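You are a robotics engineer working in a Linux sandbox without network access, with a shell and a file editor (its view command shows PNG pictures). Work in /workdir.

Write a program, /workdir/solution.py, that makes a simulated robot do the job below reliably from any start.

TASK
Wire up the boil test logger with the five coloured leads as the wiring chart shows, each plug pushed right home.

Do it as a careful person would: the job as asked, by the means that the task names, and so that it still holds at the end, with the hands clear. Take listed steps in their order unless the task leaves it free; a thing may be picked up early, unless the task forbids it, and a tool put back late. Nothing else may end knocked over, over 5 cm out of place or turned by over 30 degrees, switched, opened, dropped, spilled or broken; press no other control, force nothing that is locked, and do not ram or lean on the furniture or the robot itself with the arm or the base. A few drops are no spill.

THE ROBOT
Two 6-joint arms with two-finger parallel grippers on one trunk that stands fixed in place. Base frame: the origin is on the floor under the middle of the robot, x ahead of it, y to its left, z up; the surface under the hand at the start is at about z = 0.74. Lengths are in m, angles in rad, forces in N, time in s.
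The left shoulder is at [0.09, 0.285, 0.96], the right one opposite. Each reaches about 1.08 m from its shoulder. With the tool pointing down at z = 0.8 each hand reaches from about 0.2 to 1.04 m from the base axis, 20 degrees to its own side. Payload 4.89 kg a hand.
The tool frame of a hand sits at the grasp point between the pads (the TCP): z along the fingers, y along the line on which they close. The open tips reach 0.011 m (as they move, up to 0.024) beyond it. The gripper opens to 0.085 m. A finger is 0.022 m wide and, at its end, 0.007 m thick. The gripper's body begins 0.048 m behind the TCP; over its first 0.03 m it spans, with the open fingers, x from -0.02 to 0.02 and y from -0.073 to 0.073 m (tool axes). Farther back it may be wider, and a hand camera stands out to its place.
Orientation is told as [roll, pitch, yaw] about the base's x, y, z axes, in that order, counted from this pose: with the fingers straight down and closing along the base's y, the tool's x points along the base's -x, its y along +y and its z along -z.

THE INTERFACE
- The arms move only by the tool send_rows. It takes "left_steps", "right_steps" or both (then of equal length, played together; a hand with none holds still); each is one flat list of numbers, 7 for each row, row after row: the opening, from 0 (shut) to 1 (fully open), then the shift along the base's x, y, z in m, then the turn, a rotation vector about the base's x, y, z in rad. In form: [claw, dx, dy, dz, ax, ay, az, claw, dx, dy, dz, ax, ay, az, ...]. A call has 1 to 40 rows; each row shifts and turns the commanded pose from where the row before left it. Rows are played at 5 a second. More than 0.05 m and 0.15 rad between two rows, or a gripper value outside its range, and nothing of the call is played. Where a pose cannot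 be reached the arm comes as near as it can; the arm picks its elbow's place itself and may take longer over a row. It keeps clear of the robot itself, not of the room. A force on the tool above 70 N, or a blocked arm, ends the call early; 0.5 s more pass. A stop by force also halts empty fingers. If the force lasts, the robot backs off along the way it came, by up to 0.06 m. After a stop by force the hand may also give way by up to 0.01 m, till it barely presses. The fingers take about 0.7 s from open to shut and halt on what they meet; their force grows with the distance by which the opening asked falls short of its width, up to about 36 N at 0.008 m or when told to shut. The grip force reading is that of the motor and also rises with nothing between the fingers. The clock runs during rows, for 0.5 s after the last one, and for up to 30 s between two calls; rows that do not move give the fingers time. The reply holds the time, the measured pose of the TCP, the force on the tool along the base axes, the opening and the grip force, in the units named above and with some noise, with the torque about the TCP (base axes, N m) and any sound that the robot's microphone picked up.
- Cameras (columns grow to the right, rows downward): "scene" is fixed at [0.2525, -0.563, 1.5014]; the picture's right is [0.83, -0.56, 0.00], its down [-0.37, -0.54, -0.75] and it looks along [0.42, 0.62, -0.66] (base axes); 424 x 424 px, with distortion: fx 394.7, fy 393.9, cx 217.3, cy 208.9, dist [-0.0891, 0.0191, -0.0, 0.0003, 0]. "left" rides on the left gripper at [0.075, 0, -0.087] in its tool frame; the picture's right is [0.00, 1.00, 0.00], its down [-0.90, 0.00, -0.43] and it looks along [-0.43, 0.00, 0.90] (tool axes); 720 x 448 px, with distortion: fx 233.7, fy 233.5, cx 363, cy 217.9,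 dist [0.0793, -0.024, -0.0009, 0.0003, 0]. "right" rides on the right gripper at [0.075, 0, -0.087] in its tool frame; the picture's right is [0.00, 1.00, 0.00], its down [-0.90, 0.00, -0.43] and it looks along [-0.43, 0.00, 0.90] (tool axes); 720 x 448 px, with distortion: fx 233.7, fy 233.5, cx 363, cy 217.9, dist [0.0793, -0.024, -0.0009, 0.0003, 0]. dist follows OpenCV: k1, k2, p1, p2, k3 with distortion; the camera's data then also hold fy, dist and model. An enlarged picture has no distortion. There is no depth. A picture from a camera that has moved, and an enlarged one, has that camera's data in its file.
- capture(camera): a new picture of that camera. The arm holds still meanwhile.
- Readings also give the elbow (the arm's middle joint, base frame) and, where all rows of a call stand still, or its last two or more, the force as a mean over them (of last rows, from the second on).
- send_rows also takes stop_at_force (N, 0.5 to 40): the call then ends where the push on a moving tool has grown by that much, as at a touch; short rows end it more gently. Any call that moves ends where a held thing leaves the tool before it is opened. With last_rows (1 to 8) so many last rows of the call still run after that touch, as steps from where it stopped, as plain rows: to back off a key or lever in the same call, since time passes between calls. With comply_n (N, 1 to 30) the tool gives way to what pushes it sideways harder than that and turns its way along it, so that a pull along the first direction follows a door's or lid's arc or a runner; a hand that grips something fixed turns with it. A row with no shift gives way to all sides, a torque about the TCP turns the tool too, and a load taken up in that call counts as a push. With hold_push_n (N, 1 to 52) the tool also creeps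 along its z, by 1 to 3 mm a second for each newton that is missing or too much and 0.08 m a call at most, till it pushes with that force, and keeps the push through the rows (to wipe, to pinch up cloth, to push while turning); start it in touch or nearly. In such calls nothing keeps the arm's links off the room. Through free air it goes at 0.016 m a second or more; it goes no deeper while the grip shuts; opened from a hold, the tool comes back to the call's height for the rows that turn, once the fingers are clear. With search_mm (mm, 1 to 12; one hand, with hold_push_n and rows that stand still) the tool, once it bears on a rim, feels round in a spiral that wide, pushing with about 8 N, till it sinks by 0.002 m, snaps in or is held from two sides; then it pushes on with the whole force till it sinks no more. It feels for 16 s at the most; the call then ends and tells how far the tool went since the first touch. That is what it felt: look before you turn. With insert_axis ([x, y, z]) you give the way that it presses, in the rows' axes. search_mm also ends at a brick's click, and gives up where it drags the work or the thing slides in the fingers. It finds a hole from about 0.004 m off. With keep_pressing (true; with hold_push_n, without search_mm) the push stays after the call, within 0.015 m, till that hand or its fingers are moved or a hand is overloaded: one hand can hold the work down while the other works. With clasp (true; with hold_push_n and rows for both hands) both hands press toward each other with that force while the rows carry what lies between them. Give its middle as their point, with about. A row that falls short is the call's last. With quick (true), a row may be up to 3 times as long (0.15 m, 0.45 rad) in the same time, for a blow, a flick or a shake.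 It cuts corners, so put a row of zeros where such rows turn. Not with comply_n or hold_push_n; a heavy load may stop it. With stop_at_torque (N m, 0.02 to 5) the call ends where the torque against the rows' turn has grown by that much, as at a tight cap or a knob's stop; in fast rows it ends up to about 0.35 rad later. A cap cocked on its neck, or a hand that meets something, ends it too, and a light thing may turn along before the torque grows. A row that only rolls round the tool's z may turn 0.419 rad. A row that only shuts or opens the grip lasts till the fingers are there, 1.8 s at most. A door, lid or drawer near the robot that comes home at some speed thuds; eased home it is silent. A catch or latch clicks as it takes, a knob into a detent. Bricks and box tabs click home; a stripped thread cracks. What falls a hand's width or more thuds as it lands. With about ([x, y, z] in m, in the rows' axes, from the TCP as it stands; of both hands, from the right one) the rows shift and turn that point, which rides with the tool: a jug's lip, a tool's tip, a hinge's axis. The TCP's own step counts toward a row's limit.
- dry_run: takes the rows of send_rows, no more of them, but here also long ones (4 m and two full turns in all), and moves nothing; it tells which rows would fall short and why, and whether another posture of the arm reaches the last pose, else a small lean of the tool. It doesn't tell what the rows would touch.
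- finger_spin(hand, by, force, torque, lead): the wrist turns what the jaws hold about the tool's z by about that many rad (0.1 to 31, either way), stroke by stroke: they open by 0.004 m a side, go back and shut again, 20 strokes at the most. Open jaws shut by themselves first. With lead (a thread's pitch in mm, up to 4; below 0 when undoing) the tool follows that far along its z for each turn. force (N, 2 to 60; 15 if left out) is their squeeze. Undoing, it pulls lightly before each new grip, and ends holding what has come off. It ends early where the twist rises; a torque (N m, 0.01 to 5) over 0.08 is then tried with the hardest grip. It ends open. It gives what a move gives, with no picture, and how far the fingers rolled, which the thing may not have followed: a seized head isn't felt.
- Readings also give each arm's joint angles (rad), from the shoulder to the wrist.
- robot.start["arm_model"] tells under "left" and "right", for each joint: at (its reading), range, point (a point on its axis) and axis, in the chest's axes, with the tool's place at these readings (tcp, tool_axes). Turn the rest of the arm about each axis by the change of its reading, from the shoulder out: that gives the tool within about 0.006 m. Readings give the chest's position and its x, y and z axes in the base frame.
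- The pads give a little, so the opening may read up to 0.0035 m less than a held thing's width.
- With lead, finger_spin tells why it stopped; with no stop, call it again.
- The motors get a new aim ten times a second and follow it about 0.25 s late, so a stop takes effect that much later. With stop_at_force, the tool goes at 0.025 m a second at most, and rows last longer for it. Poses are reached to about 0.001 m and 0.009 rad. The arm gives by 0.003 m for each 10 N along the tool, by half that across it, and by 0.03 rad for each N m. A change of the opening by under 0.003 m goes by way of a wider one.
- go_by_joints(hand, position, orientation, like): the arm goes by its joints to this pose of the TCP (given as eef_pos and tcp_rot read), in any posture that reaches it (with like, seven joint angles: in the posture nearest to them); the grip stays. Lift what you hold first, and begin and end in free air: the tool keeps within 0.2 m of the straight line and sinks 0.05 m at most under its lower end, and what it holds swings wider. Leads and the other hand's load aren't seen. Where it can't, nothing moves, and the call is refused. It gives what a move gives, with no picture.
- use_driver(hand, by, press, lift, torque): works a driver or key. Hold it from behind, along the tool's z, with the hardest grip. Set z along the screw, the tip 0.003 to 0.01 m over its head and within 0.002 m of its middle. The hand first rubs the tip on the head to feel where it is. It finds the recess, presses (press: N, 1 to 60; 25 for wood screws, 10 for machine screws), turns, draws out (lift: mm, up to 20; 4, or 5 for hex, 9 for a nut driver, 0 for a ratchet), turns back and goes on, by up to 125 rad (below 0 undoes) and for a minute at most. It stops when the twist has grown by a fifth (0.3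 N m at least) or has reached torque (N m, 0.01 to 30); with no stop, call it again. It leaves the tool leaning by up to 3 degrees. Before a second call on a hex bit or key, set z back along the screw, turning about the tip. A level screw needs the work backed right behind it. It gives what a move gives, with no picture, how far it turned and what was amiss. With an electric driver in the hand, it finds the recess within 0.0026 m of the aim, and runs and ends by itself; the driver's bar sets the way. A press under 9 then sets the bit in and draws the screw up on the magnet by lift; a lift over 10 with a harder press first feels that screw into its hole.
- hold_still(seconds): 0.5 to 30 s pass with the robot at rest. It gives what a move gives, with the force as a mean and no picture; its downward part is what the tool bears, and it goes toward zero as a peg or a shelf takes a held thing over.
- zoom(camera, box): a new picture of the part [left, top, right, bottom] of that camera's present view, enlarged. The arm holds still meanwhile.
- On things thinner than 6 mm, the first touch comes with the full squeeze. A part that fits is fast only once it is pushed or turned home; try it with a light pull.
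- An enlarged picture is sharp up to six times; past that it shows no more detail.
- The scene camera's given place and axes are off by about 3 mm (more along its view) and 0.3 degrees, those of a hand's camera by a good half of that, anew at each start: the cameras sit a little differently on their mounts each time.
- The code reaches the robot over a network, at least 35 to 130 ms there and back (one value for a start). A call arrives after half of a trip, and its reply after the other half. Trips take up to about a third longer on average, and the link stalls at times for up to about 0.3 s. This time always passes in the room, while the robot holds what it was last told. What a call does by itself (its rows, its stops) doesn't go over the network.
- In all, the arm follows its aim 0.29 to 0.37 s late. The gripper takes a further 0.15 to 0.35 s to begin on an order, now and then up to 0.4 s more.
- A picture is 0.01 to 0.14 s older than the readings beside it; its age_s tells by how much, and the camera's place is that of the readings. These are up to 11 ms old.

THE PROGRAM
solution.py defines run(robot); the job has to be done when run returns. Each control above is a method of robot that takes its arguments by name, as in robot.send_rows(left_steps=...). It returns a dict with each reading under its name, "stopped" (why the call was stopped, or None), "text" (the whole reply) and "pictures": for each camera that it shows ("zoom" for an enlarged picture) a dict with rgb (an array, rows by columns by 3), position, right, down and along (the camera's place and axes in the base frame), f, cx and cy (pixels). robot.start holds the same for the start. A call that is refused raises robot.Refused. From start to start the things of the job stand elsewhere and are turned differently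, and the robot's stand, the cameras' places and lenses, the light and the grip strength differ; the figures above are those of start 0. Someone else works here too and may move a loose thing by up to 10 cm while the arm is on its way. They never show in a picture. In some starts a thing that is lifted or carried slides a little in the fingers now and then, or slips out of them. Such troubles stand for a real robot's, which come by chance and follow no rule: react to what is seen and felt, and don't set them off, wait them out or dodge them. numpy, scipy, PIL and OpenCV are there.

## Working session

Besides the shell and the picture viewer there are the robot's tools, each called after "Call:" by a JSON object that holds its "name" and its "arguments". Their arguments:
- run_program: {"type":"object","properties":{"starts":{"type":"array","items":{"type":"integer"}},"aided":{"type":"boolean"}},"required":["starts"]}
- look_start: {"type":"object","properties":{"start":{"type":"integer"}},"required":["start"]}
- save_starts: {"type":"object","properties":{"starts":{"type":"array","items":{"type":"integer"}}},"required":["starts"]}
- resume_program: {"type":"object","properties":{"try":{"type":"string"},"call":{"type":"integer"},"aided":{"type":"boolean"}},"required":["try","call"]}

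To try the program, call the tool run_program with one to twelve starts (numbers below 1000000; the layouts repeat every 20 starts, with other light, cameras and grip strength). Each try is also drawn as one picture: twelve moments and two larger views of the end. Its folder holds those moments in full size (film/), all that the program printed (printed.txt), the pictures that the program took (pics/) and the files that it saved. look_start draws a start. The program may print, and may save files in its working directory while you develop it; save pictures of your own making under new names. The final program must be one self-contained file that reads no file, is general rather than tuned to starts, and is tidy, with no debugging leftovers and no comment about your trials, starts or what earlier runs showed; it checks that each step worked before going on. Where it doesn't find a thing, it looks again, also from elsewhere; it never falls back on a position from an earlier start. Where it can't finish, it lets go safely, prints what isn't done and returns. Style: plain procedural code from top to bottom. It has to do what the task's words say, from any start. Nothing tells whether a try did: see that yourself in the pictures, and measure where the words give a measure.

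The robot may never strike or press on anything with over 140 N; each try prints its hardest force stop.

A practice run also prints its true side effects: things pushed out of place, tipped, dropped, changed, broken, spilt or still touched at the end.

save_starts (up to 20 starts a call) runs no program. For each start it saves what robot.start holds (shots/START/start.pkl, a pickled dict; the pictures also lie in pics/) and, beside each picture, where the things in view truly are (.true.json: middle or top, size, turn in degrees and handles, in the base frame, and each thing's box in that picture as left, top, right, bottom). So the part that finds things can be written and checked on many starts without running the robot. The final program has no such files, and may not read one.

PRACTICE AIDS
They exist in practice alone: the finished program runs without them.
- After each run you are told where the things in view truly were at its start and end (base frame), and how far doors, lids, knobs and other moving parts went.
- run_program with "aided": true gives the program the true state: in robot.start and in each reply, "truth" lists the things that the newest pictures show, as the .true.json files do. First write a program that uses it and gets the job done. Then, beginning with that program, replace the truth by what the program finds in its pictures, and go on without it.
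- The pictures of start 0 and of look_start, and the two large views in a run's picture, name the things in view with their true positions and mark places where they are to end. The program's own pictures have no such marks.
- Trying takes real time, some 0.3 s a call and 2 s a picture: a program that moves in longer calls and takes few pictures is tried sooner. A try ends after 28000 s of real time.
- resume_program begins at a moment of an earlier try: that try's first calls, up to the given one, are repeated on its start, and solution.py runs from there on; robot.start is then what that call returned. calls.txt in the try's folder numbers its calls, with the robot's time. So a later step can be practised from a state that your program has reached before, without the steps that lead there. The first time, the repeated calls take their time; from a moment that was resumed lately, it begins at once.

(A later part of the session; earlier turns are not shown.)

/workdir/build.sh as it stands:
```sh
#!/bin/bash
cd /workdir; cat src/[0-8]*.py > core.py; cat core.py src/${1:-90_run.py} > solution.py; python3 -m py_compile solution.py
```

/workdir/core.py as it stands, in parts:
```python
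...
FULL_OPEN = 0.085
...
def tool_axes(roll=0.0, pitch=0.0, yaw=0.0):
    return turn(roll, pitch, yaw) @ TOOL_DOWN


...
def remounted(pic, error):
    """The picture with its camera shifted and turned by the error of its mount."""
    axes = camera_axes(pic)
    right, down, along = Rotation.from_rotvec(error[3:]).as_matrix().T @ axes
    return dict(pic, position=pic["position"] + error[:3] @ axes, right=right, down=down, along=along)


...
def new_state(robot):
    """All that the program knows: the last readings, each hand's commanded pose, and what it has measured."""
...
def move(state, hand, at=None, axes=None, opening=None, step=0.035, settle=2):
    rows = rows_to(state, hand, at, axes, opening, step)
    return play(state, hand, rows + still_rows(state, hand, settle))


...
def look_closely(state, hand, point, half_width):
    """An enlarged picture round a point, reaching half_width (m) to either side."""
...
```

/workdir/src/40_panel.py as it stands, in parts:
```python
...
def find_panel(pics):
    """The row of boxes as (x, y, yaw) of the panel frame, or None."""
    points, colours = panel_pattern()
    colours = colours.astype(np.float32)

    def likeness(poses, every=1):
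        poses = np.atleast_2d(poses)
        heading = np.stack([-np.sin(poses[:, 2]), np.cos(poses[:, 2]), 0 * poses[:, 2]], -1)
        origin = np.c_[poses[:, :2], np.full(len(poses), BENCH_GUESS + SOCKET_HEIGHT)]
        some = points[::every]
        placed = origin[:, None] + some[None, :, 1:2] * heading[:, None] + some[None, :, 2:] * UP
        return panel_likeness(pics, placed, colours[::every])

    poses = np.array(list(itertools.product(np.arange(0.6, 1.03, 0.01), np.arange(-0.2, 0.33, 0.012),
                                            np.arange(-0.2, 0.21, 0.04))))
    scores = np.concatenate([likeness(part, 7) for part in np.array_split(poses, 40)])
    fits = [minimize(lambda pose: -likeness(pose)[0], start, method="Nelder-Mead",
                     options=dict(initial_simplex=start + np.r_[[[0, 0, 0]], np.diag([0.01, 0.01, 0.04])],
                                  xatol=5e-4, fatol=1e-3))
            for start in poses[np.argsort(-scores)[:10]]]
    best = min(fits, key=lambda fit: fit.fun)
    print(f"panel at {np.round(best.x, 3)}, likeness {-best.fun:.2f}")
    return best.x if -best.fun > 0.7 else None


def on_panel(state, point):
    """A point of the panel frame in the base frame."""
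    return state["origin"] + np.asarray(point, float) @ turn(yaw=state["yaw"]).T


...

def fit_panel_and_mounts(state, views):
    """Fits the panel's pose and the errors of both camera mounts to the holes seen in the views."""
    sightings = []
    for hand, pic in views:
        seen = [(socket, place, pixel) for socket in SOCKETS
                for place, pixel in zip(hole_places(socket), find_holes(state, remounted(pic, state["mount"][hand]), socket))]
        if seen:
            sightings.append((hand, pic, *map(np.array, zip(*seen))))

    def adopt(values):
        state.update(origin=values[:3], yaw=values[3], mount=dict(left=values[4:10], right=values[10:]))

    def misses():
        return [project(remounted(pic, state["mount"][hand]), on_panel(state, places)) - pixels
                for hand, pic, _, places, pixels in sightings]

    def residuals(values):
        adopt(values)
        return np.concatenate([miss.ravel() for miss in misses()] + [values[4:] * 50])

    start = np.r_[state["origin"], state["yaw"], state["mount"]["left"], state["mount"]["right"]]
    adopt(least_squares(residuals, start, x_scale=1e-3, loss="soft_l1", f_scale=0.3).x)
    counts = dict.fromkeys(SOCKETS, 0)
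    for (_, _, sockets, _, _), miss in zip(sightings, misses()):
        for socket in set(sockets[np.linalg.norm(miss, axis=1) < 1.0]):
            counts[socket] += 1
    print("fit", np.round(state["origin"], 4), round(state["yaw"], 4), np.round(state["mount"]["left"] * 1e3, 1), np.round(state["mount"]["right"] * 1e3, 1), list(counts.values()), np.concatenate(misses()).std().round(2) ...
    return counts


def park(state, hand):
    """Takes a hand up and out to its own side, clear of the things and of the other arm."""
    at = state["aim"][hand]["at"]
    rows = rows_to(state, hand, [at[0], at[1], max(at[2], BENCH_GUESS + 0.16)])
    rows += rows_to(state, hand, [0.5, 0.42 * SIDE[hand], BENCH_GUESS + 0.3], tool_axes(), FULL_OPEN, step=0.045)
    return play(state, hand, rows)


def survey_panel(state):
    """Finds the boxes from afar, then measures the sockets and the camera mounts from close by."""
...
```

View /workdir/v/b.png

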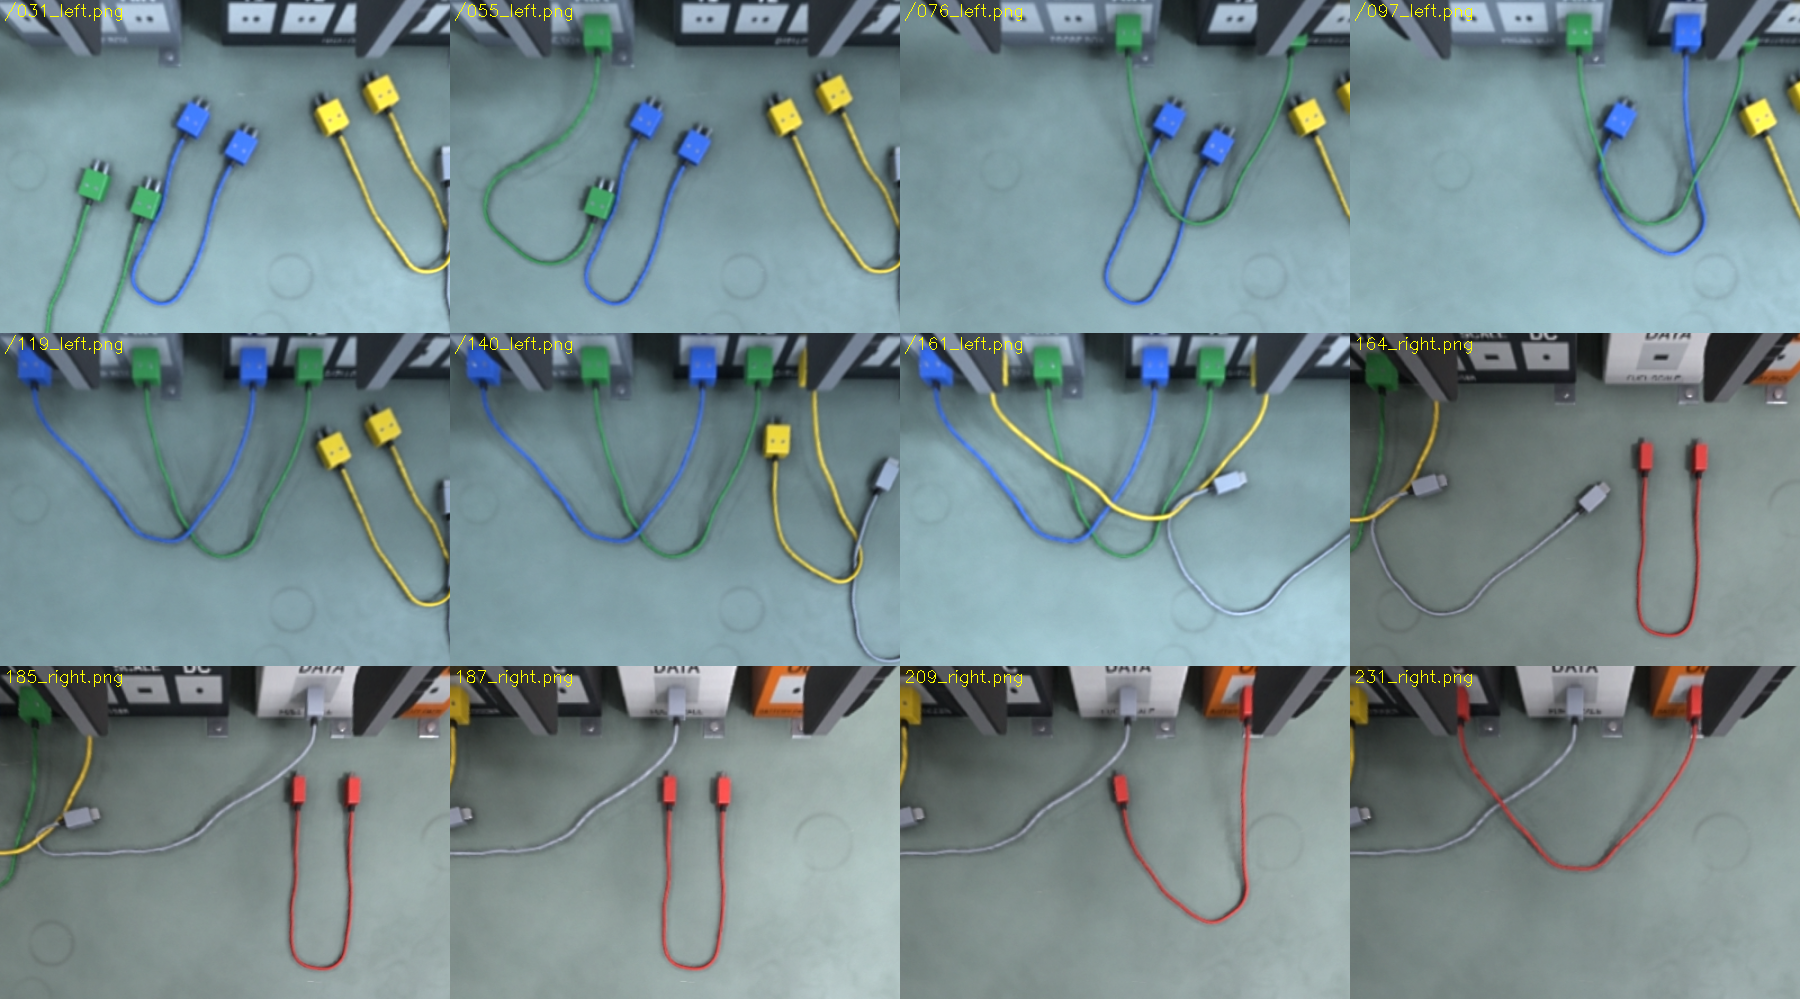

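View /workdir/v/a.png

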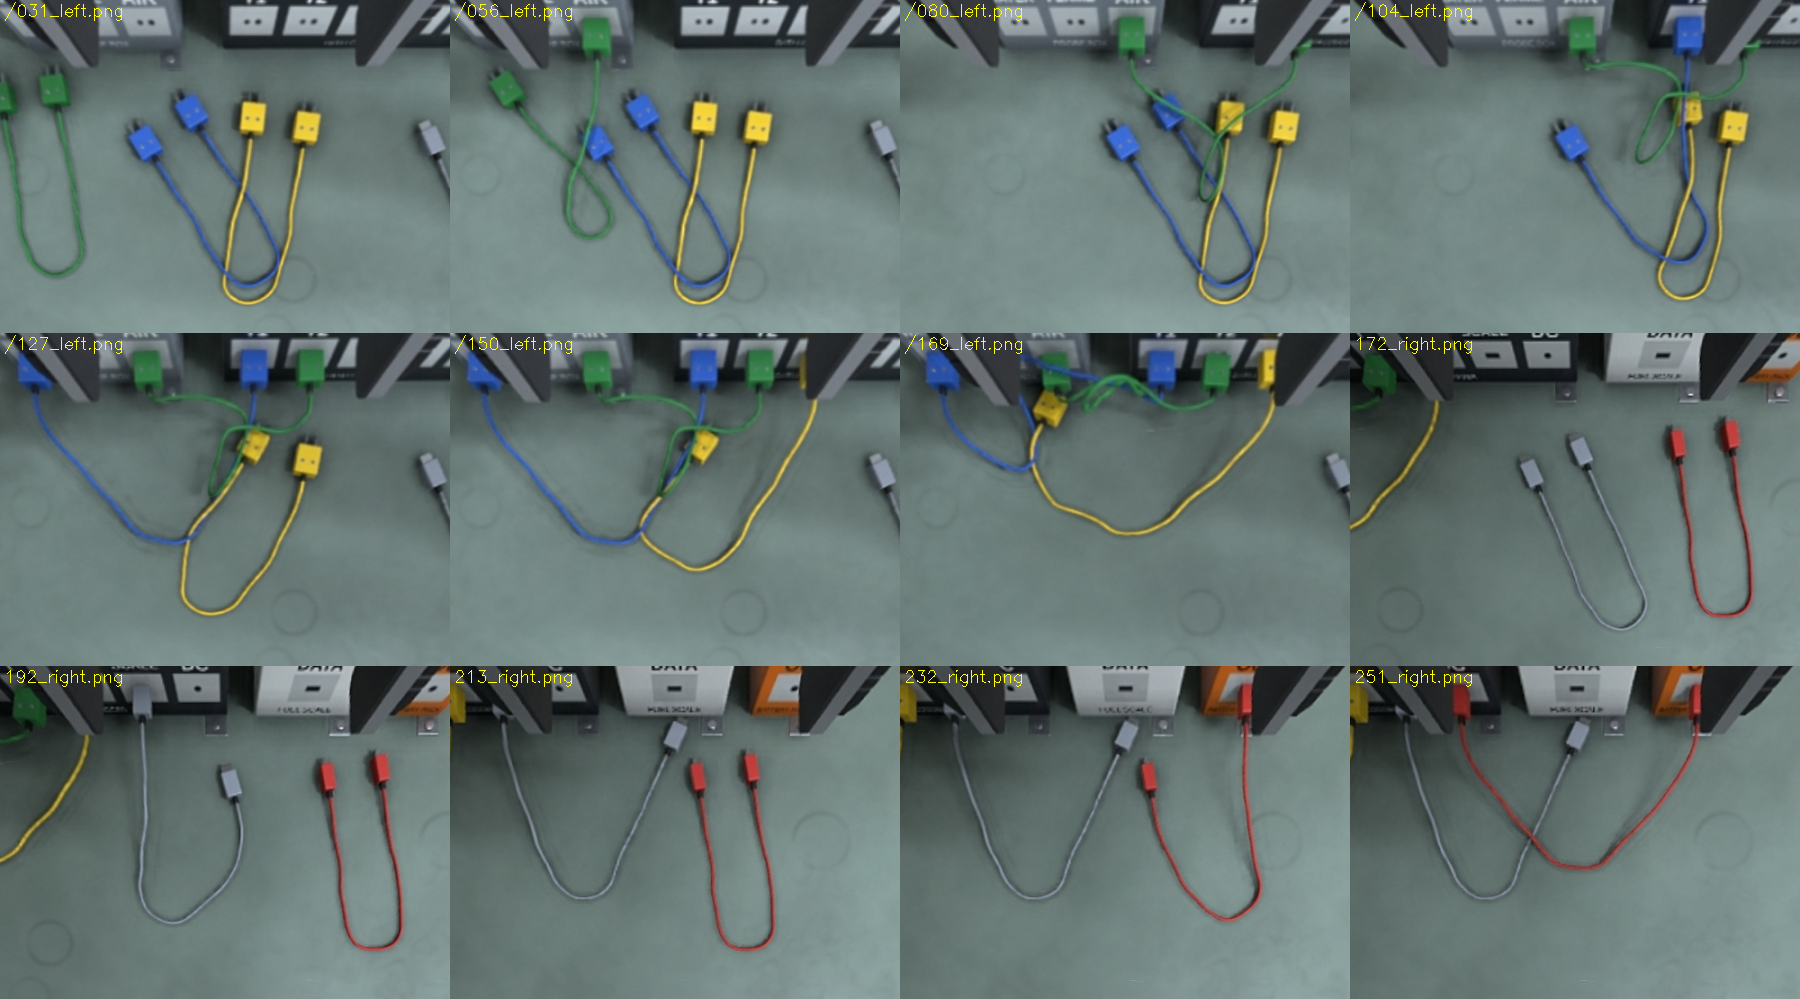

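```bash
cd /workdir; cat > src/92_collect.py <<'E'

import pickle
def run(robot):
    state = new_state(robot)
    if not survey_panel(state):
        print("no panel"); return
    out = []
    for hand, ys in (("left", (0.27, 0.07)), ("right", (-0.08, -0.27))):
        for y in ys:
            move(state, hand, on_panel(state, [-0.18, y, 0.17]), tool_axes(pitch=0.12), FULL_OPEN, settle=3)
            r = robot.capture(camera=hand)
            d = dict(hand=hand, y=y, full=remounted(r["pictures"][hand], state["mount"][hand]), truth=r["truth"])
            d["zooms"] = [look_closely(state, hand, on_panel(state, [x, y, -0.04]), 0.17) for x in (-0.115, -0.28)]
            out.append(d)
        park(state, hand)
    pickle.dump(dict(views=out, origin=state["origin"], yaw=state["yaw"], mount=state["mount"]), open("survey.pkl", "wb"))
E
sed -i 's/^    print(f"panel at/    0 and print(f"panel at/; s/^        fit_panel_and_mounts(state, views)$//' src/40_panel.py; sed -i '/^$/N;/^\n        if min(fit_panel/D' src/40_panel.py; ./build.sh 92_collect.py; tail -14 src/40_panel.py
```

```text
    views = []
    park(state, "right")
    for aside in (0.0, 0.03):
        for hand in HANDS:
            for y, distance, height, roll, pitch, yaw in stations[hand]:
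                move(state, hand, on_panel(state, [-distance - aside, y - aside, height]),
                     tool_axes(roll, pitch, yaw + state["yaw"]), FULL_OPEN, settle=3)
                views.append((hand, state["robot"].capture(camera=hand)["pictures"][hand]))
            park(state, hand)
        if min(fit_panel_and_mounts(state, views).values()) >= 2:
            state["bench"] = state["origin"][2] - SOCKET_HEIGHT
            return True
    return False
```

Call:
{"name": "run_program", "arguments": {"starts": [20,21,22,23,24,25,26,27,28,29], "aided": true}}

```text
start 20: the program ran to its end; ended at 54 s after 41 calls; force stops 0; side effects: none; picture: runs/008_start20/film.png
truly, at the start (base frame, m): green lead middle [0.463, 0.368, 0.743]; green plug middle [0.586, 0.357, 0.746], turned -109.0 degrees; green plug middle [0.566, 0.301, 0.746], turned -109.0 degrees; blue lead middle [0.532, 0.269, 0.743]; blue plug middle [0.657, 0.249, 0.746], turned -120.0 degrees; blue plug middle [0.627, 0.197, 0.746], turned -120.0 degrees; yellow lead middle [0.567, 0.018, 0.744]; yellow plug middle [0.66, 0.1, 0.746], turned -64.0 degrees; yellow plug middle [0.686, 0.046, 0.746], turned -63.0 degrees; grey lead middle [0.489, -0.065, 0.743]; grey plug middle [0.604, -0.03, 0.745], turned -88.0 degrees; grey plug middle [0.608, -0.085, 0.745], turned -86.0 degrees; red lead middle [0.537, -0.165, 0.743]; red plug middle [0.654, -0.137, 0.746], turned -91.0 degrees; red plug middle [0.653, -0.197, 0.746], turned -91.0 degrees
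truly, at the end (base frame, m): green lead middle [0.463, 0.368, 0.743]; green plug middle [0.586, 0.357, 0.746], turned -109.0 degrees; green plug middle [0.566, 0.301, 0.746], turned -109.0 degrees; blue lead middle [0.532, 0.269, 0.743]; blue plug middle [0.657, 0.249, 0.746], turned -120.0 degrees; blue plug middle [0.627, 0.197, 0.746], turned -120.0 degrees; yellow lead middle [0.567, 0.018, 0.744]; yellow plug middle [0.66, 0.1, 0.746], turned -64.0 degrees; yellow plug middle [0.686, 0.046, 0.746], turned -63.0 degrees; grey lead middle [0.489, -0.065, 0.743]; grey plug middle [0.604, -0.03, 0.745], turned -88.0 degrees; grey plug middle [0.608, -0.085, 0.745], turned -86.0 degrees; red lead middle [0.537, -0.165, 0.743]; red plug middle [0.654, -0.137, 0.746], turned -91.0 degrees; red plug middle [0.653, -0.197, 0.746], turned -91.0 degrees
fit [0.7401 0.08   0.7801] -0.0012 [ 1.3  0.1  1.3 -1.1 -0.7 -2.7] [ 2.8  2.3  3.   0.2  2.4 -0. ] [3, 4, 3, 4, 4, 3, 4, 3, 3, 3] 0.27

start 21: the program ran to its end; ended at 58 s after 41 calls; force stops 0; side effects: none; picture: runs/008_start21/film.png
truly, at the start (base frame, m): green lead middle [0.639, 0.431, 0.743]; green plug middle [0.763, 0.441, 0.746], turned -100.0 degrees; green plug middle [0.752, 0.381, 0.746], turned -100.0 degrees; blue lead middle [0.55, 0.105, 0.743]; blue plug middle [0.665, 0.148, 0.746], turned -83.0 degrees; blue plug middle [0.672, 0.089, 0.746], turned -83.0 degrees; yellow lead middle [0.635, 0.052, 0.747]; yellow plug middle [0.749, 0.089, 0.746], turned -84.0 degrees; yellow plug middle [0.756, 0.029, 0.746], turned -84.0 degrees; grey lead middle [0.619, -0.035, 0.742]; grey plug middle [0.738, -0.011, 0.745], turned -93.0 degrees; grey plug middle [0.735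, -0.071, 0.745], turned -93.0 degrees; red lead middle [0.599, -0.205, 0.743]; red plug middle [0.717, -0.178, 0.746], turned -91.0 degrees; red plug middle [0.716, -0.238, 0.746], turned -91.0 degrees
truly, at the end (base frame, m): green lead middle [0.639, 0.431, 0.743]; green plug middle [0.763, 0.441, 0.746], turned -100.0 degrees; green plug middle [0.752, 0.381, 0.746], turned -100.0 degrees; blue lead middle [0.55, 0.105, 0.743]; blue plug middle [0.665, 0.148, 0.746], turned -83.0 degrees; blue plug middle [0.672, 0.089, 0.746], turned -83.0 degrees; yellow lead middle [0.635, 0.052, 0.747]; yellow plug middle [0.749, 0.089, 0.746], turned -84.0 degrees; yellow plug middle [0.756, 0.029, 0.746], turned -84.0 degrees; grey lead middle [0.619, -0.035, 0.742]; grey plug middle [0.738, -0.011, 0.745], turned -93.0 degrees; grey plug middle [0.735, -0.071, 0.745], turned -93.0 degrees; red lead middle [0.599, -0.205, 0.743]; red plug middle [0.717, -0.178, 0.746], turned -91.0 degrees; red plug middle [0.716, -0.238, 0.746], turned -91.0 degrees
fit [0.8396 0.081  0.7801] 0.0004 [-1.3 -0.4 -2.8 -0.3  2.1 -1.9] [ 1.3  1.9 -1.6 -3.3  3.1  1.9] [3, 4, 3, 4, 4, 3, 4, 3, 3, 3] 0.21

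start 22: the program ran to its end; ended at 54 s after 41 calls; force stops 0; side effects: none; picture: runs/008_start22/film.png
truly, at the start (base frame, m): green lead middle [0.618, 0.374, 0.743]; green plug middle [0.736, 0.336, 0.746], turned -122.0 degrees; green plug middle [0.704, 0.285, 0.746], turned -122.0 degrees; blue lead middle [0.625, 0.097, 0.743]; blue plug middle [0.706, 0.19, 0.746], turned -55.0 degrees; blue plug middle [0.74, 0.141, 0.746], turned -55.0 degrees; yellow lead middle [0.619, -0.026, 0.744]; yellow plug middle [0.73, 0.024, 0.746], turned -79.0 degrees; yellow plug middle [0.741, -0.035, 0.746], turned -79.0 degrees; grey lead middle [0.562, -0.111, 0.744]; grey plug middle [0.661, -0.037, 0.745], turned -64.0 degrees; grey plug middle [0.68, -0.095, 0.745], turned -64.0 degrees; red lead middle [0.503, -0.193, 0.743]; red plug middle [0.612, -0.204, 0.746], turned -118.0 degrees; red plug middle [0.613, -0.263, 0.746], turned -109.0 degrees
truly, at the end (base frame, m): green lead middle [0.618, 0.374, 0.743]; green plug middle [0.736, 0.336, 0.746], turned -122.0 degrees; green plug middle [0.704, 0.285, 0.746], turned -122.0 degrees; blue lead middle [0.625, 0.097, 0.743]; blue plug middle [0.706, 0.19, 0.746], turned -55.0 degrees; blue plug middle [0.74, 0.141, 0.746], turned -55.0 degrees; yellow lead middle [0.619, -0.026, 0.744]; yellow plug middle [0.73, 0.024, 0.746], turned -79.0 degrees; yellow plug middle [0.741, -0.035, 0.746], turned -79.0 degrees; grey lead middle [0.562, -0.111, 0.744]; grey plug middle [0.661, -0.037, 0.745], turned -64.0 degrees; grey plug middle [0.68, -0.095, 0.745], turned -64.0 degrees; red lead middle [0.503, -0.193, 0.743]; red plug middle [0.612, -0.204, 0.746], turned -118.0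 degrees; red plug middle [0.613, -0.263, 0.746], turned -109.0 degrees
fit [0.7899 0.0296 0.7804] -0.0003 [-1.2  1.   1.2  2.2 -0.2  0.4] [ 0.5 -0.1  2.3 -3.5 -0.1 -1.3] [3, 4, 3, 4, 4, 3, 4, 3, 3, 3] 0.21

start 23: the program ran to its end; ended at 56 s after 41 calls; force stops 0; side effects: none; picture: runs/008_start23/film.png
truly, at the start (base frame, m): green lead middle [0.525, 0.361, 0.743]; green plug middle [0.649, 0.369, 0.746], turned -100.0 degrees; green plug middle [0.638, 0.31, 0.746], turned -100.0 degrees; blue lead middle [0.501, 0.179, 0.743]; blue plug middle [0.602, 0.25, 0.746], turned -69.0 degrees; blue plug middle [0.624, 0.193, 0.746], turned -69.0 degrees; yellow lead middle [0.562, 0.057, 0.743]; yellow plug middle [0.674, 0.109, 0.746], turned -79.0 degrees; yellow plug middle [0.685, 0.05, 0.746], turned -79.0 degrees; grey lead middle [0.577, -0.09, 0.742]; grey plug middle [0.677, -0.103, 0.745], turned -88.0 degrees; grey plug middle [0.679, -0.163, 0.745], turned -88.0 degrees; red lead middle [0.467, -0.175, 0.743]; red plug middle [0.574, -0.118, 0.746], turned -76.0 degrees; red plug middle [0.588, -0.176, 0.746], turned -76.0 degrees; spool of solder middle [0.84, 0.55, 0.754], turned -138.0 degrees
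truly, at the end (base frame, m): green lead middle [0.525, 0.361, 0.743]; green plug middle [0.649, 0.369, 0.746], turned -100.0 degrees; green plug middle [0.638, 0.31, 0.746], turned -100.0 degrees; blue lead middle [0.501, 0.179, 0.743]; blue plug middle [0.602, 0.25, 0.746], turned -69.0 degrees; blue plug middle [0.624, 0.193, 0.746], turned -69.0 degrees; yellow lead middle [0.562, 0.057, 0.743]; yellow plug middle [0.674, 0.109, 0.746], turned -79.0 degrees; yellow plug middle [0.685, 0.05, 0.746], turned -79.0 degrees; grey lead middle [0.577, -0.09, 0.742]; grey plug middle [0.677, -0.103, 0.745], turned -88.0 degrees; grey plug middle [0.679, -0.163, 0.745], turned -88.0 degrees; red lead middle [0.467, -0.175, 0.743]; red plug middle [0.574, -0.118, 0.746], turned -76.0 degrees; red plug middle [0.588, -0.176, 0.746], turned -76.0 degrees
fit [0.7403 0.0804 0.7798] -0.0004 [ 2.1  1.3 -0.9 -1.   2.8  0.1] [ 1.8  1.8  1.9 -2.5  1.8  2.1] [3, 4, 3, 4, 4, 3, 4, 3, 3, 3] 0.11

start 24: the program ran to its end; ended at 54 s after 41 calls; force stops 0; side effects: none; picture: runs/008_start24/film.png
truly, at the start (base frame, m): green lead middle [0.621, 0.367, 0.743]; green plug middle [0.736, 0.414, 0.746], turned -82.0 degrees; green plug middle [0.744, 0.354, 0.746], turned -82.0 degrees; blue lead middle [0.601, 0.167, 0.744]; blue plug middle [0.685, 0.256, 0.746], turned -59.0 degrees; blue plug middle [0.719, 0.206, 0.746], turned -59.0 degrees; yellow lead middle [0.59, 0.129, 0.743]; yellow plug middle [0.713, 0.137, 0.747], turned -96.0 degrees; yellow plug middle [0.702, 0.079, 0.746], turned -99.0 degrees; grey lead middle [0.59, -0.134, 0.742]; grey plug middle [0.685, -0.059, 0.745], turned -66.0 degrees; grey plug middle [0.709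, -0.114, 0.745], turned -66.0 degrees; red lead middle [0.606, -0.269, 0.743]; red plug middle [0.717, -0.221, 0.746], turned -81.0 degrees; red plug middle [0.727, -0.28, 0.746], turned -81.0 degrees; spool of solder middle [0.89, 0.5, 0.754], turned -138.0 degrees
truly, at the end (base frame, m): green lead middle [0.621, 0.367, 0.743]; green plug middle [0.736, 0.414, 0.746], turned -82.0 degrees; green plug middle [0.744, 0.354, 0.746], turned -82.0 degrees; blue lead middle [0.601, 0.167, 0.744]; blue plug middle [0.685, 0.256, 0.746], turned -59.0 degrees; blue plug middle [0.719, 0.206, 0.746], turned -59.0 degrees; yellow lead middle [0.59, 0.129, 0.743]; yellow plug middle [0.713, 0.137, 0.747], turned -96.0 degrees; yellow plug middle [0.702, 0.079, 0.746], turned -99.0 degrees; grey lead middle [0.59, -0.134, 0.742]; grey plug middle [0.685, -0.059, 0.745], turned -66.0 degrees; grey plug middle [0.709, -0.114, 0.745], turned -66.0 degrees; red lead middle [0.606, -0.269, 0.743]; red plug middle [0.717, -0.221, 0.746], turned -81.0 degrees; red plug middle [0.727, -0.28, 0.746], turned -81.0 degrees
fit [0.7902 0.0307 0.7804] 0.0001 [-2.5  0.4  2.5 -2.6 -0.7 -1.4] [ 2.1  0.7 -1.9  1.7  0.7  1.1] [3, 4, 3, 4, 4, 3, 4, 3, 3, 3] 0.15

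start 25: the program ran to its end; ended at 56 s after 41 calls; force stops 0; side effects: none; picture: runs/008_start25/film.png
truly, at the start (base frame, m): green lead middle [0.577, 0.338, 0.743]; green plug middle [0.7, 0.344, 0.746], turned -101.0 degrees; green plug middle [0.688, 0.285, 0.746], turned -101.0 degrees; blue lead middle [0.552, 0.142, 0.744]; blue plug middle [0.657, 0.217, 0.746], turned -68.0 degrees; blue plug middle [0.669, 0.158, 0.746], turned -68.0 degrees; yellow lead middle [0.562, 0.061, 0.743]; yellow plug middle [0.684, 0.067, 0.746], turned -100.0 degrees; yellow plug middle [0.674, 0.007, 0.746], turned -103.0 degrees; grey lead middle [0.563, -0.095, 0.742]; grey plug middle [0.683, -0.083, 0.745], turned -99.0 degrees; grey plug middle [0.674, -0.143, 0.745], turned -99.0 degrees; red lead middle [0.548, -0.229, 0.743]; red plug middle [0.669, -0.225, 0.746], turned -102.0 degrees; red plug middle [0.656, -0.284, 0.746], turned -102.0 degrees
truly, at the end (base frame, m): green lead middle [0.577, 0.338, 0.743]; green plug middle [0.7, 0.344, 0.746], turned -101.0 degrees; green plug middle [0.688, 0.285, 0.746], turned -101.0 degrees; blue lead middle [0.552, 0.142, 0.744]; blue plug middle [0.657, 0.217, 0.746], turned -68.0 degrees; blue plug middle [0.669, 0.158, 0.746], turned -68.0 degrees; yellow lead middle [0.562, 0.061, 0.743]; yellow plug middle [0.684, 0.067, 0.746], turned -100.0 degrees; yellow plug middle [0.674, 0.007, 0.746], turned -103.0 degrees; grey lead middle [0.563, -0.095, 0.742]; grey plug middle [0.683, -0.083, 0.745], turned -99.0 degrees; grey plug middle [0.674, -0.143, 0.745], turned -99.0 degrees; red lead middle [0.548, -0.229, 0.743]; red plug middle [0.669, -0.225, 0.746], turned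 -102.0 degrees; red plug middle [0.656, -0.284, 0.746], turned -102.0 degrees
fit [0.7903 0.03   0.7803] 0.0001 [ 1.2 -0.6 -0.7 -3.1  1.6  0.7] [ 1.8  2.3 -1.  -0.4 -1.7  1.1] [3, 4, 3, 4, 4, 3, 4, 3, 3, 3] 0.12

start 26: the program ran to its end; ended at 60 s after 41 calls; force stops 0; side effects: none; picture: runs/008_start26/film.png
truly, at the start (base frame, m): green lead middle [0.608, 0.369, 0.743]; green plug middle [0.731, 0.353, 0.746], turned -112.0 degrees; green plug middle [0.708, 0.297, 0.746], turned -112.0 degrees; blue lead middle [0.642, 0.15, 0.743]; blue plug middle [0.746, 0.217, 0.746], turned -71.0 degrees; blue plug middle [0.765, 0.16, 0.746], turned -71.0 degrees; yellow lead middle [0.677, -0.023, 0.743]; yellow plug middle [0.797, 0.006, 0.746], turned -91.0 degrees; yellow plug middle [0.797, -0.054, 0.746], turned -90.0 degrees; grey lead middle [0.56, -0.012, 0.743]; grey plug middle [0.674, -0.032, 0.745], turned -114.0 degrees; grey plug middle [0.662, -0.086, 0.745], turned -113.0 degrees; red lead middle [0.655, -0.256, 0.743]; red plug middle [0.767, -0.208, 0.746], turned -81.0 degrees; red plug middle [0.776, -0.267, 0.746], turned -81.0 degrees
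truly, at the end (base frame, m): green lead middle [0.608, 0.369, 0.743]; green plug middle [0.731, 0.353, 0.746], turned -112.0 degrees; green plug middle [0.708, 0.297, 0.746], turned -112.0 degrees; blue lead middle [0.642, 0.15, 0.743]; blue plug middle [0.746, 0.217, 0.746], turned -71.0 degrees; blue plug middle [0.765, 0.16, 0.746], turned -71.0 degrees; yellow lead middle [0.677, -0.023, 0.743]; yellow plug middle [0.797, 0.006, 0.746], turned -91.0 degrees; yellow plug middle [0.797, -0.054, 0.746], turned -90.0 degrees; grey lead middle [0.56, -0.012, 0.743]; grey plug middle [0.674, -0.032, 0.745], turned -114.0 degrees; grey plug middle [0.662, -0.086, 0.745], turned -113.0 degrees; red lead middle [0.655, -0.256, 0.743]; red plug middle [0.767, -0.208, 0.746], turned -81.0 degrees; red plug middle [0.776, -0.267, 0.746], turned -81.0 degrees
fit [0.8405 0.0303 0.7802] -0.0004 [-0.1 -2.1 -4.2 -3.4  0.6  1.7] [ 1.   1.9 -1.   0.5  2.2  4.2] [3, 4, 3, 4, 4, 3, 4, 3, 3, 3] 0.16

start 27: the program ran to its end; ended at 57 s after 41 calls; force stops 0; side effects: none; picture: runs/008_start27/film.png
truly, at the start (base frame, m): green lead middle [0.709, 0.399, 0.743]; green plug middle [0.831, 0.378, 0.746], turned -114.0 degrees; green plug middle [0.807, 0.323, 0.746], turned -114.0 degrees; blue lead middle [0.682, 0.225, 0.743]; blue plug middle [0.805, 0.234, 0.746], turned -100.0 degrees; blue plug middle [0.795, 0.175, 0.746], turned -100.0 degrees; yellow lead middle [0.714, 0.109, 0.743]; yellow plug middle [0.837, 0.125, 0.746], turned -96.0 degrees; yellow plug middle [0.83, 0.065, 0.746], turned -96.0 degrees; grey lead middle [0.67, 0.014, 0.742]; grey plug middle [0.792, 0.016, 0.745], turned -103.0 degrees; grey plug middle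 [0.778, -0.042, 0.745], turned -103.0 degrees; red lead middle [0.705, -0.172, 0.743]; red plug middle [0.812, -0.117, 0.746], turned -77.0 degrees; red plug middle [0.826, -0.175, 0.746], turned -77.0 degrees
truly, at the end (base frame, m): green lead middle [0.709, 0.399, 0.743]; green plug middle [0.831, 0.378, 0.746], turned -114.0 degrees; green plug middle [0.807, 0.323, 0.746], turned -114.0 degrees; blue lead middle [0.682, 0.225, 0.743]; blue plug middle [0.805, 0.234, 0.746], turned -100.0 degrees; blue plug middle [0.795, 0.175, 0.746], turned -100.0 degrees; yellow lead middle [0.714, 0.109, 0.743]; yellow plug middle [0.837, 0.125, 0.746], turned -96.0 degrees; yellow plug middle [0.83, 0.065, 0.746], turned -96.0 degrees; grey lead middle [0.67, 0.014, 0.742]; grey plug middle [0.792, 0.016, 0.745], turned -103.0 degrees; grey plug middle [0.778, -0.042, 0.745], turned -103.0 degrees; red lead middle [0.705, -0.172, 0.743]; red plug middle [0.812, -0.117, 0.746], turned -77.0 degrees; red plug middle [0.826, -0.175, 0.746], turned -77.0 degrees
fit [0.8902 0.0809 0.7802] 0.0008 [ 1.7 -0.4 -4.8 -1.9 -1.3 -3.3] [ 1.8  1.5 -1.1  0.1 -0.   1.4] [3, 4, 3, 4, 4, 3, 4, 3, 3, 3] 0.17

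start 28: the program ran to its end; ended at 56 s after 41 calls; force stops 0; side effects: none; picture: runs/008_start28/film.png
truly, at the start (base frame, m): green lead middle [0.525, 0.421, 0.743]; green plug middle [0.64, 0.374, 0.746], turned -126.0 degrees; green plug middle [0.604, 0.326, 0.746], turned -126.0 degrees; blue lead middle [0.57, 0.275, 0.743]; blue plug middle [0.691, 0.299, 0.746], turned -93.0 degrees; blue plug middle [0.688, 0.24, 0.746], turned -93.0 degrees; yellow lead middle [0.563, 0.132, 0.743]; yellow plug middle [0.686, 0.126, 0.746], turned -107.0 degrees; yellow plug middle [0.669, 0.069, 0.746], turned -107.0 degrees; grey lead middle [0.629, -0.069, 0.742]; grey plug middle [0.75, -0.077, 0.745], turned -108.0 degrees; grey plug middle [0.731, -0.134, 0.745], turned -108.0 degrees; red lead middle [0.472, -0.135, 0.743]; red plug middle [0.592, -0.117, 0.746], turned -96.0 degrees; red plug middle [0.586, -0.176, 0.746], turned -96.0 degrees
truly, at the end (base frame, m): green lead middle [0.525, 0.421, 0.743]; green plug middle [0.64, 0.374, 0.746], turned -126.0 degrees; green plug middle [0.604, 0.326, 0.746], turned -126.0 degrees; blue lead middle [0.57, 0.275, 0.743]; blue plug middle [0.691, 0.299, 0.746], turned -93.0 degrees; blue plug middle [0.688, 0.24, 0.746], turned -93.0 degrees; yellow lead middle [0.563, 0.132, 0.743]; yellow plug middle [0.686, 0.126, 0.746], turned -107.0 degrees; yellow plug middle [0.669, 0.069, 0.746], turned -107.0 degrees; grey lead middle [0.629, -0.069, 0.742]; grey plug middle [0.75, -0.077, 0.745], turned -108.0 degrees; grey plug middle [0.731, -0.134, 0.745], turned -108.0 degrees; red lead middle [0.472, -0.135, 0.743]; red plug middle [0.592, -0.117, 0.746], turned -96.0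 degrees; red plug middle [0.586, -0.176, 0.746], turned -96.0 degrees
fit [0.7899 0.0811 0.7802] 0.0002 [ 0.1  1.3 -0.8  0.6  1.8 -1.1] [ 2.  -0.2  1.3  2.8  4.3  0.5] [3, 4, 3, 4, 4, 3, 3, 2, 3, 3] 0.26

start 29: the program ran to its end; ended at 56 s after 41 calls; force stops 0; side effects: none; picture: runs/008_start29/film.png
truly, at the start (base frame, m): green lead middle [0.564, 0.418, 0.743]; green plug middle [0.684, 0.39, 0.746], turned -117.0 degrees; green plug middle [0.657, 0.337, 0.746], turned -117.0 degrees; blue lead middle [0.455, 0.129, 0.744]; blue plug middle [0.566, 0.185, 0.746], turned -76.0 degrees; blue plug middle [0.578, 0.127, 0.746], turned -79.0 degrees; yellow lead middle [0.562, 0.075, 0.743]; yellow plug middle [0.685, 0.09, 0.746], turned -97.0 degrees; yellow plug middle [0.678, 0.03, 0.746], turned -97.0 degrees; grey lead middle [0.535, -0.161, 0.743]; grey plug middle [0.629, -0.083, 0.745], turned -68.0 degrees; grey plug middle [0.654, -0.138, 0.745], turned -66.0 degrees; red lead middle [0.462, -0.193, 0.744]; red plug middle [0.579, -0.149, 0.746], turned -82.0 degrees; red plug middle [0.578, -0.203, 0.747], turned -88.0 degrees
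truly, at the end (base frame, m): green lead middle [0.564, 0.418, 0.743]; green plug middle [0.684, 0.39, 0.746], turned -117.0 degrees; green plug middle [0.657, 0.337, 0.746], turned -117.0 degrees; blue lead middle [0.455, 0.129, 0.744]; blue plug middle [0.566, 0.185, 0.746], turned -76.0 degrees; blue plug middle [0.578, 0.127, 0.746], turned -79.0 degrees; yellow lead middle [0.562, 0.075, 0.743]; yellow plug middle [0.685, 0.09, 0.746], turned -97.0 degrees; yellow plug middle [0.678, 0.03, 0.746], turned -97.0 degrees; grey lead middle [0.535, -0.161, 0.743]; grey plug middle [0.629, -0.083, 0.745], turned -68.0 degrees; grey plug middle [0.654, -0.138, 0.745], turned -66.0 degrees; red lead middle [0.462, -0.193, 0.744]; red plug middle [0.579, -0.149, 0.746], turned -82.0 degrees; red plug middle [0.578, -0.203, 0.747], turned -88.0 degrees
fit [0.7398 0.0312 0.7804] 0.0004 [-0.5 -0.7  0.9 -4.   2.5 -6.1] [ 1.   1.7 -0.8  0.4 -1.8  3.2] [3, 4, 3, 4, 4, 3, 4, 3, 3, 3] 0.16
```

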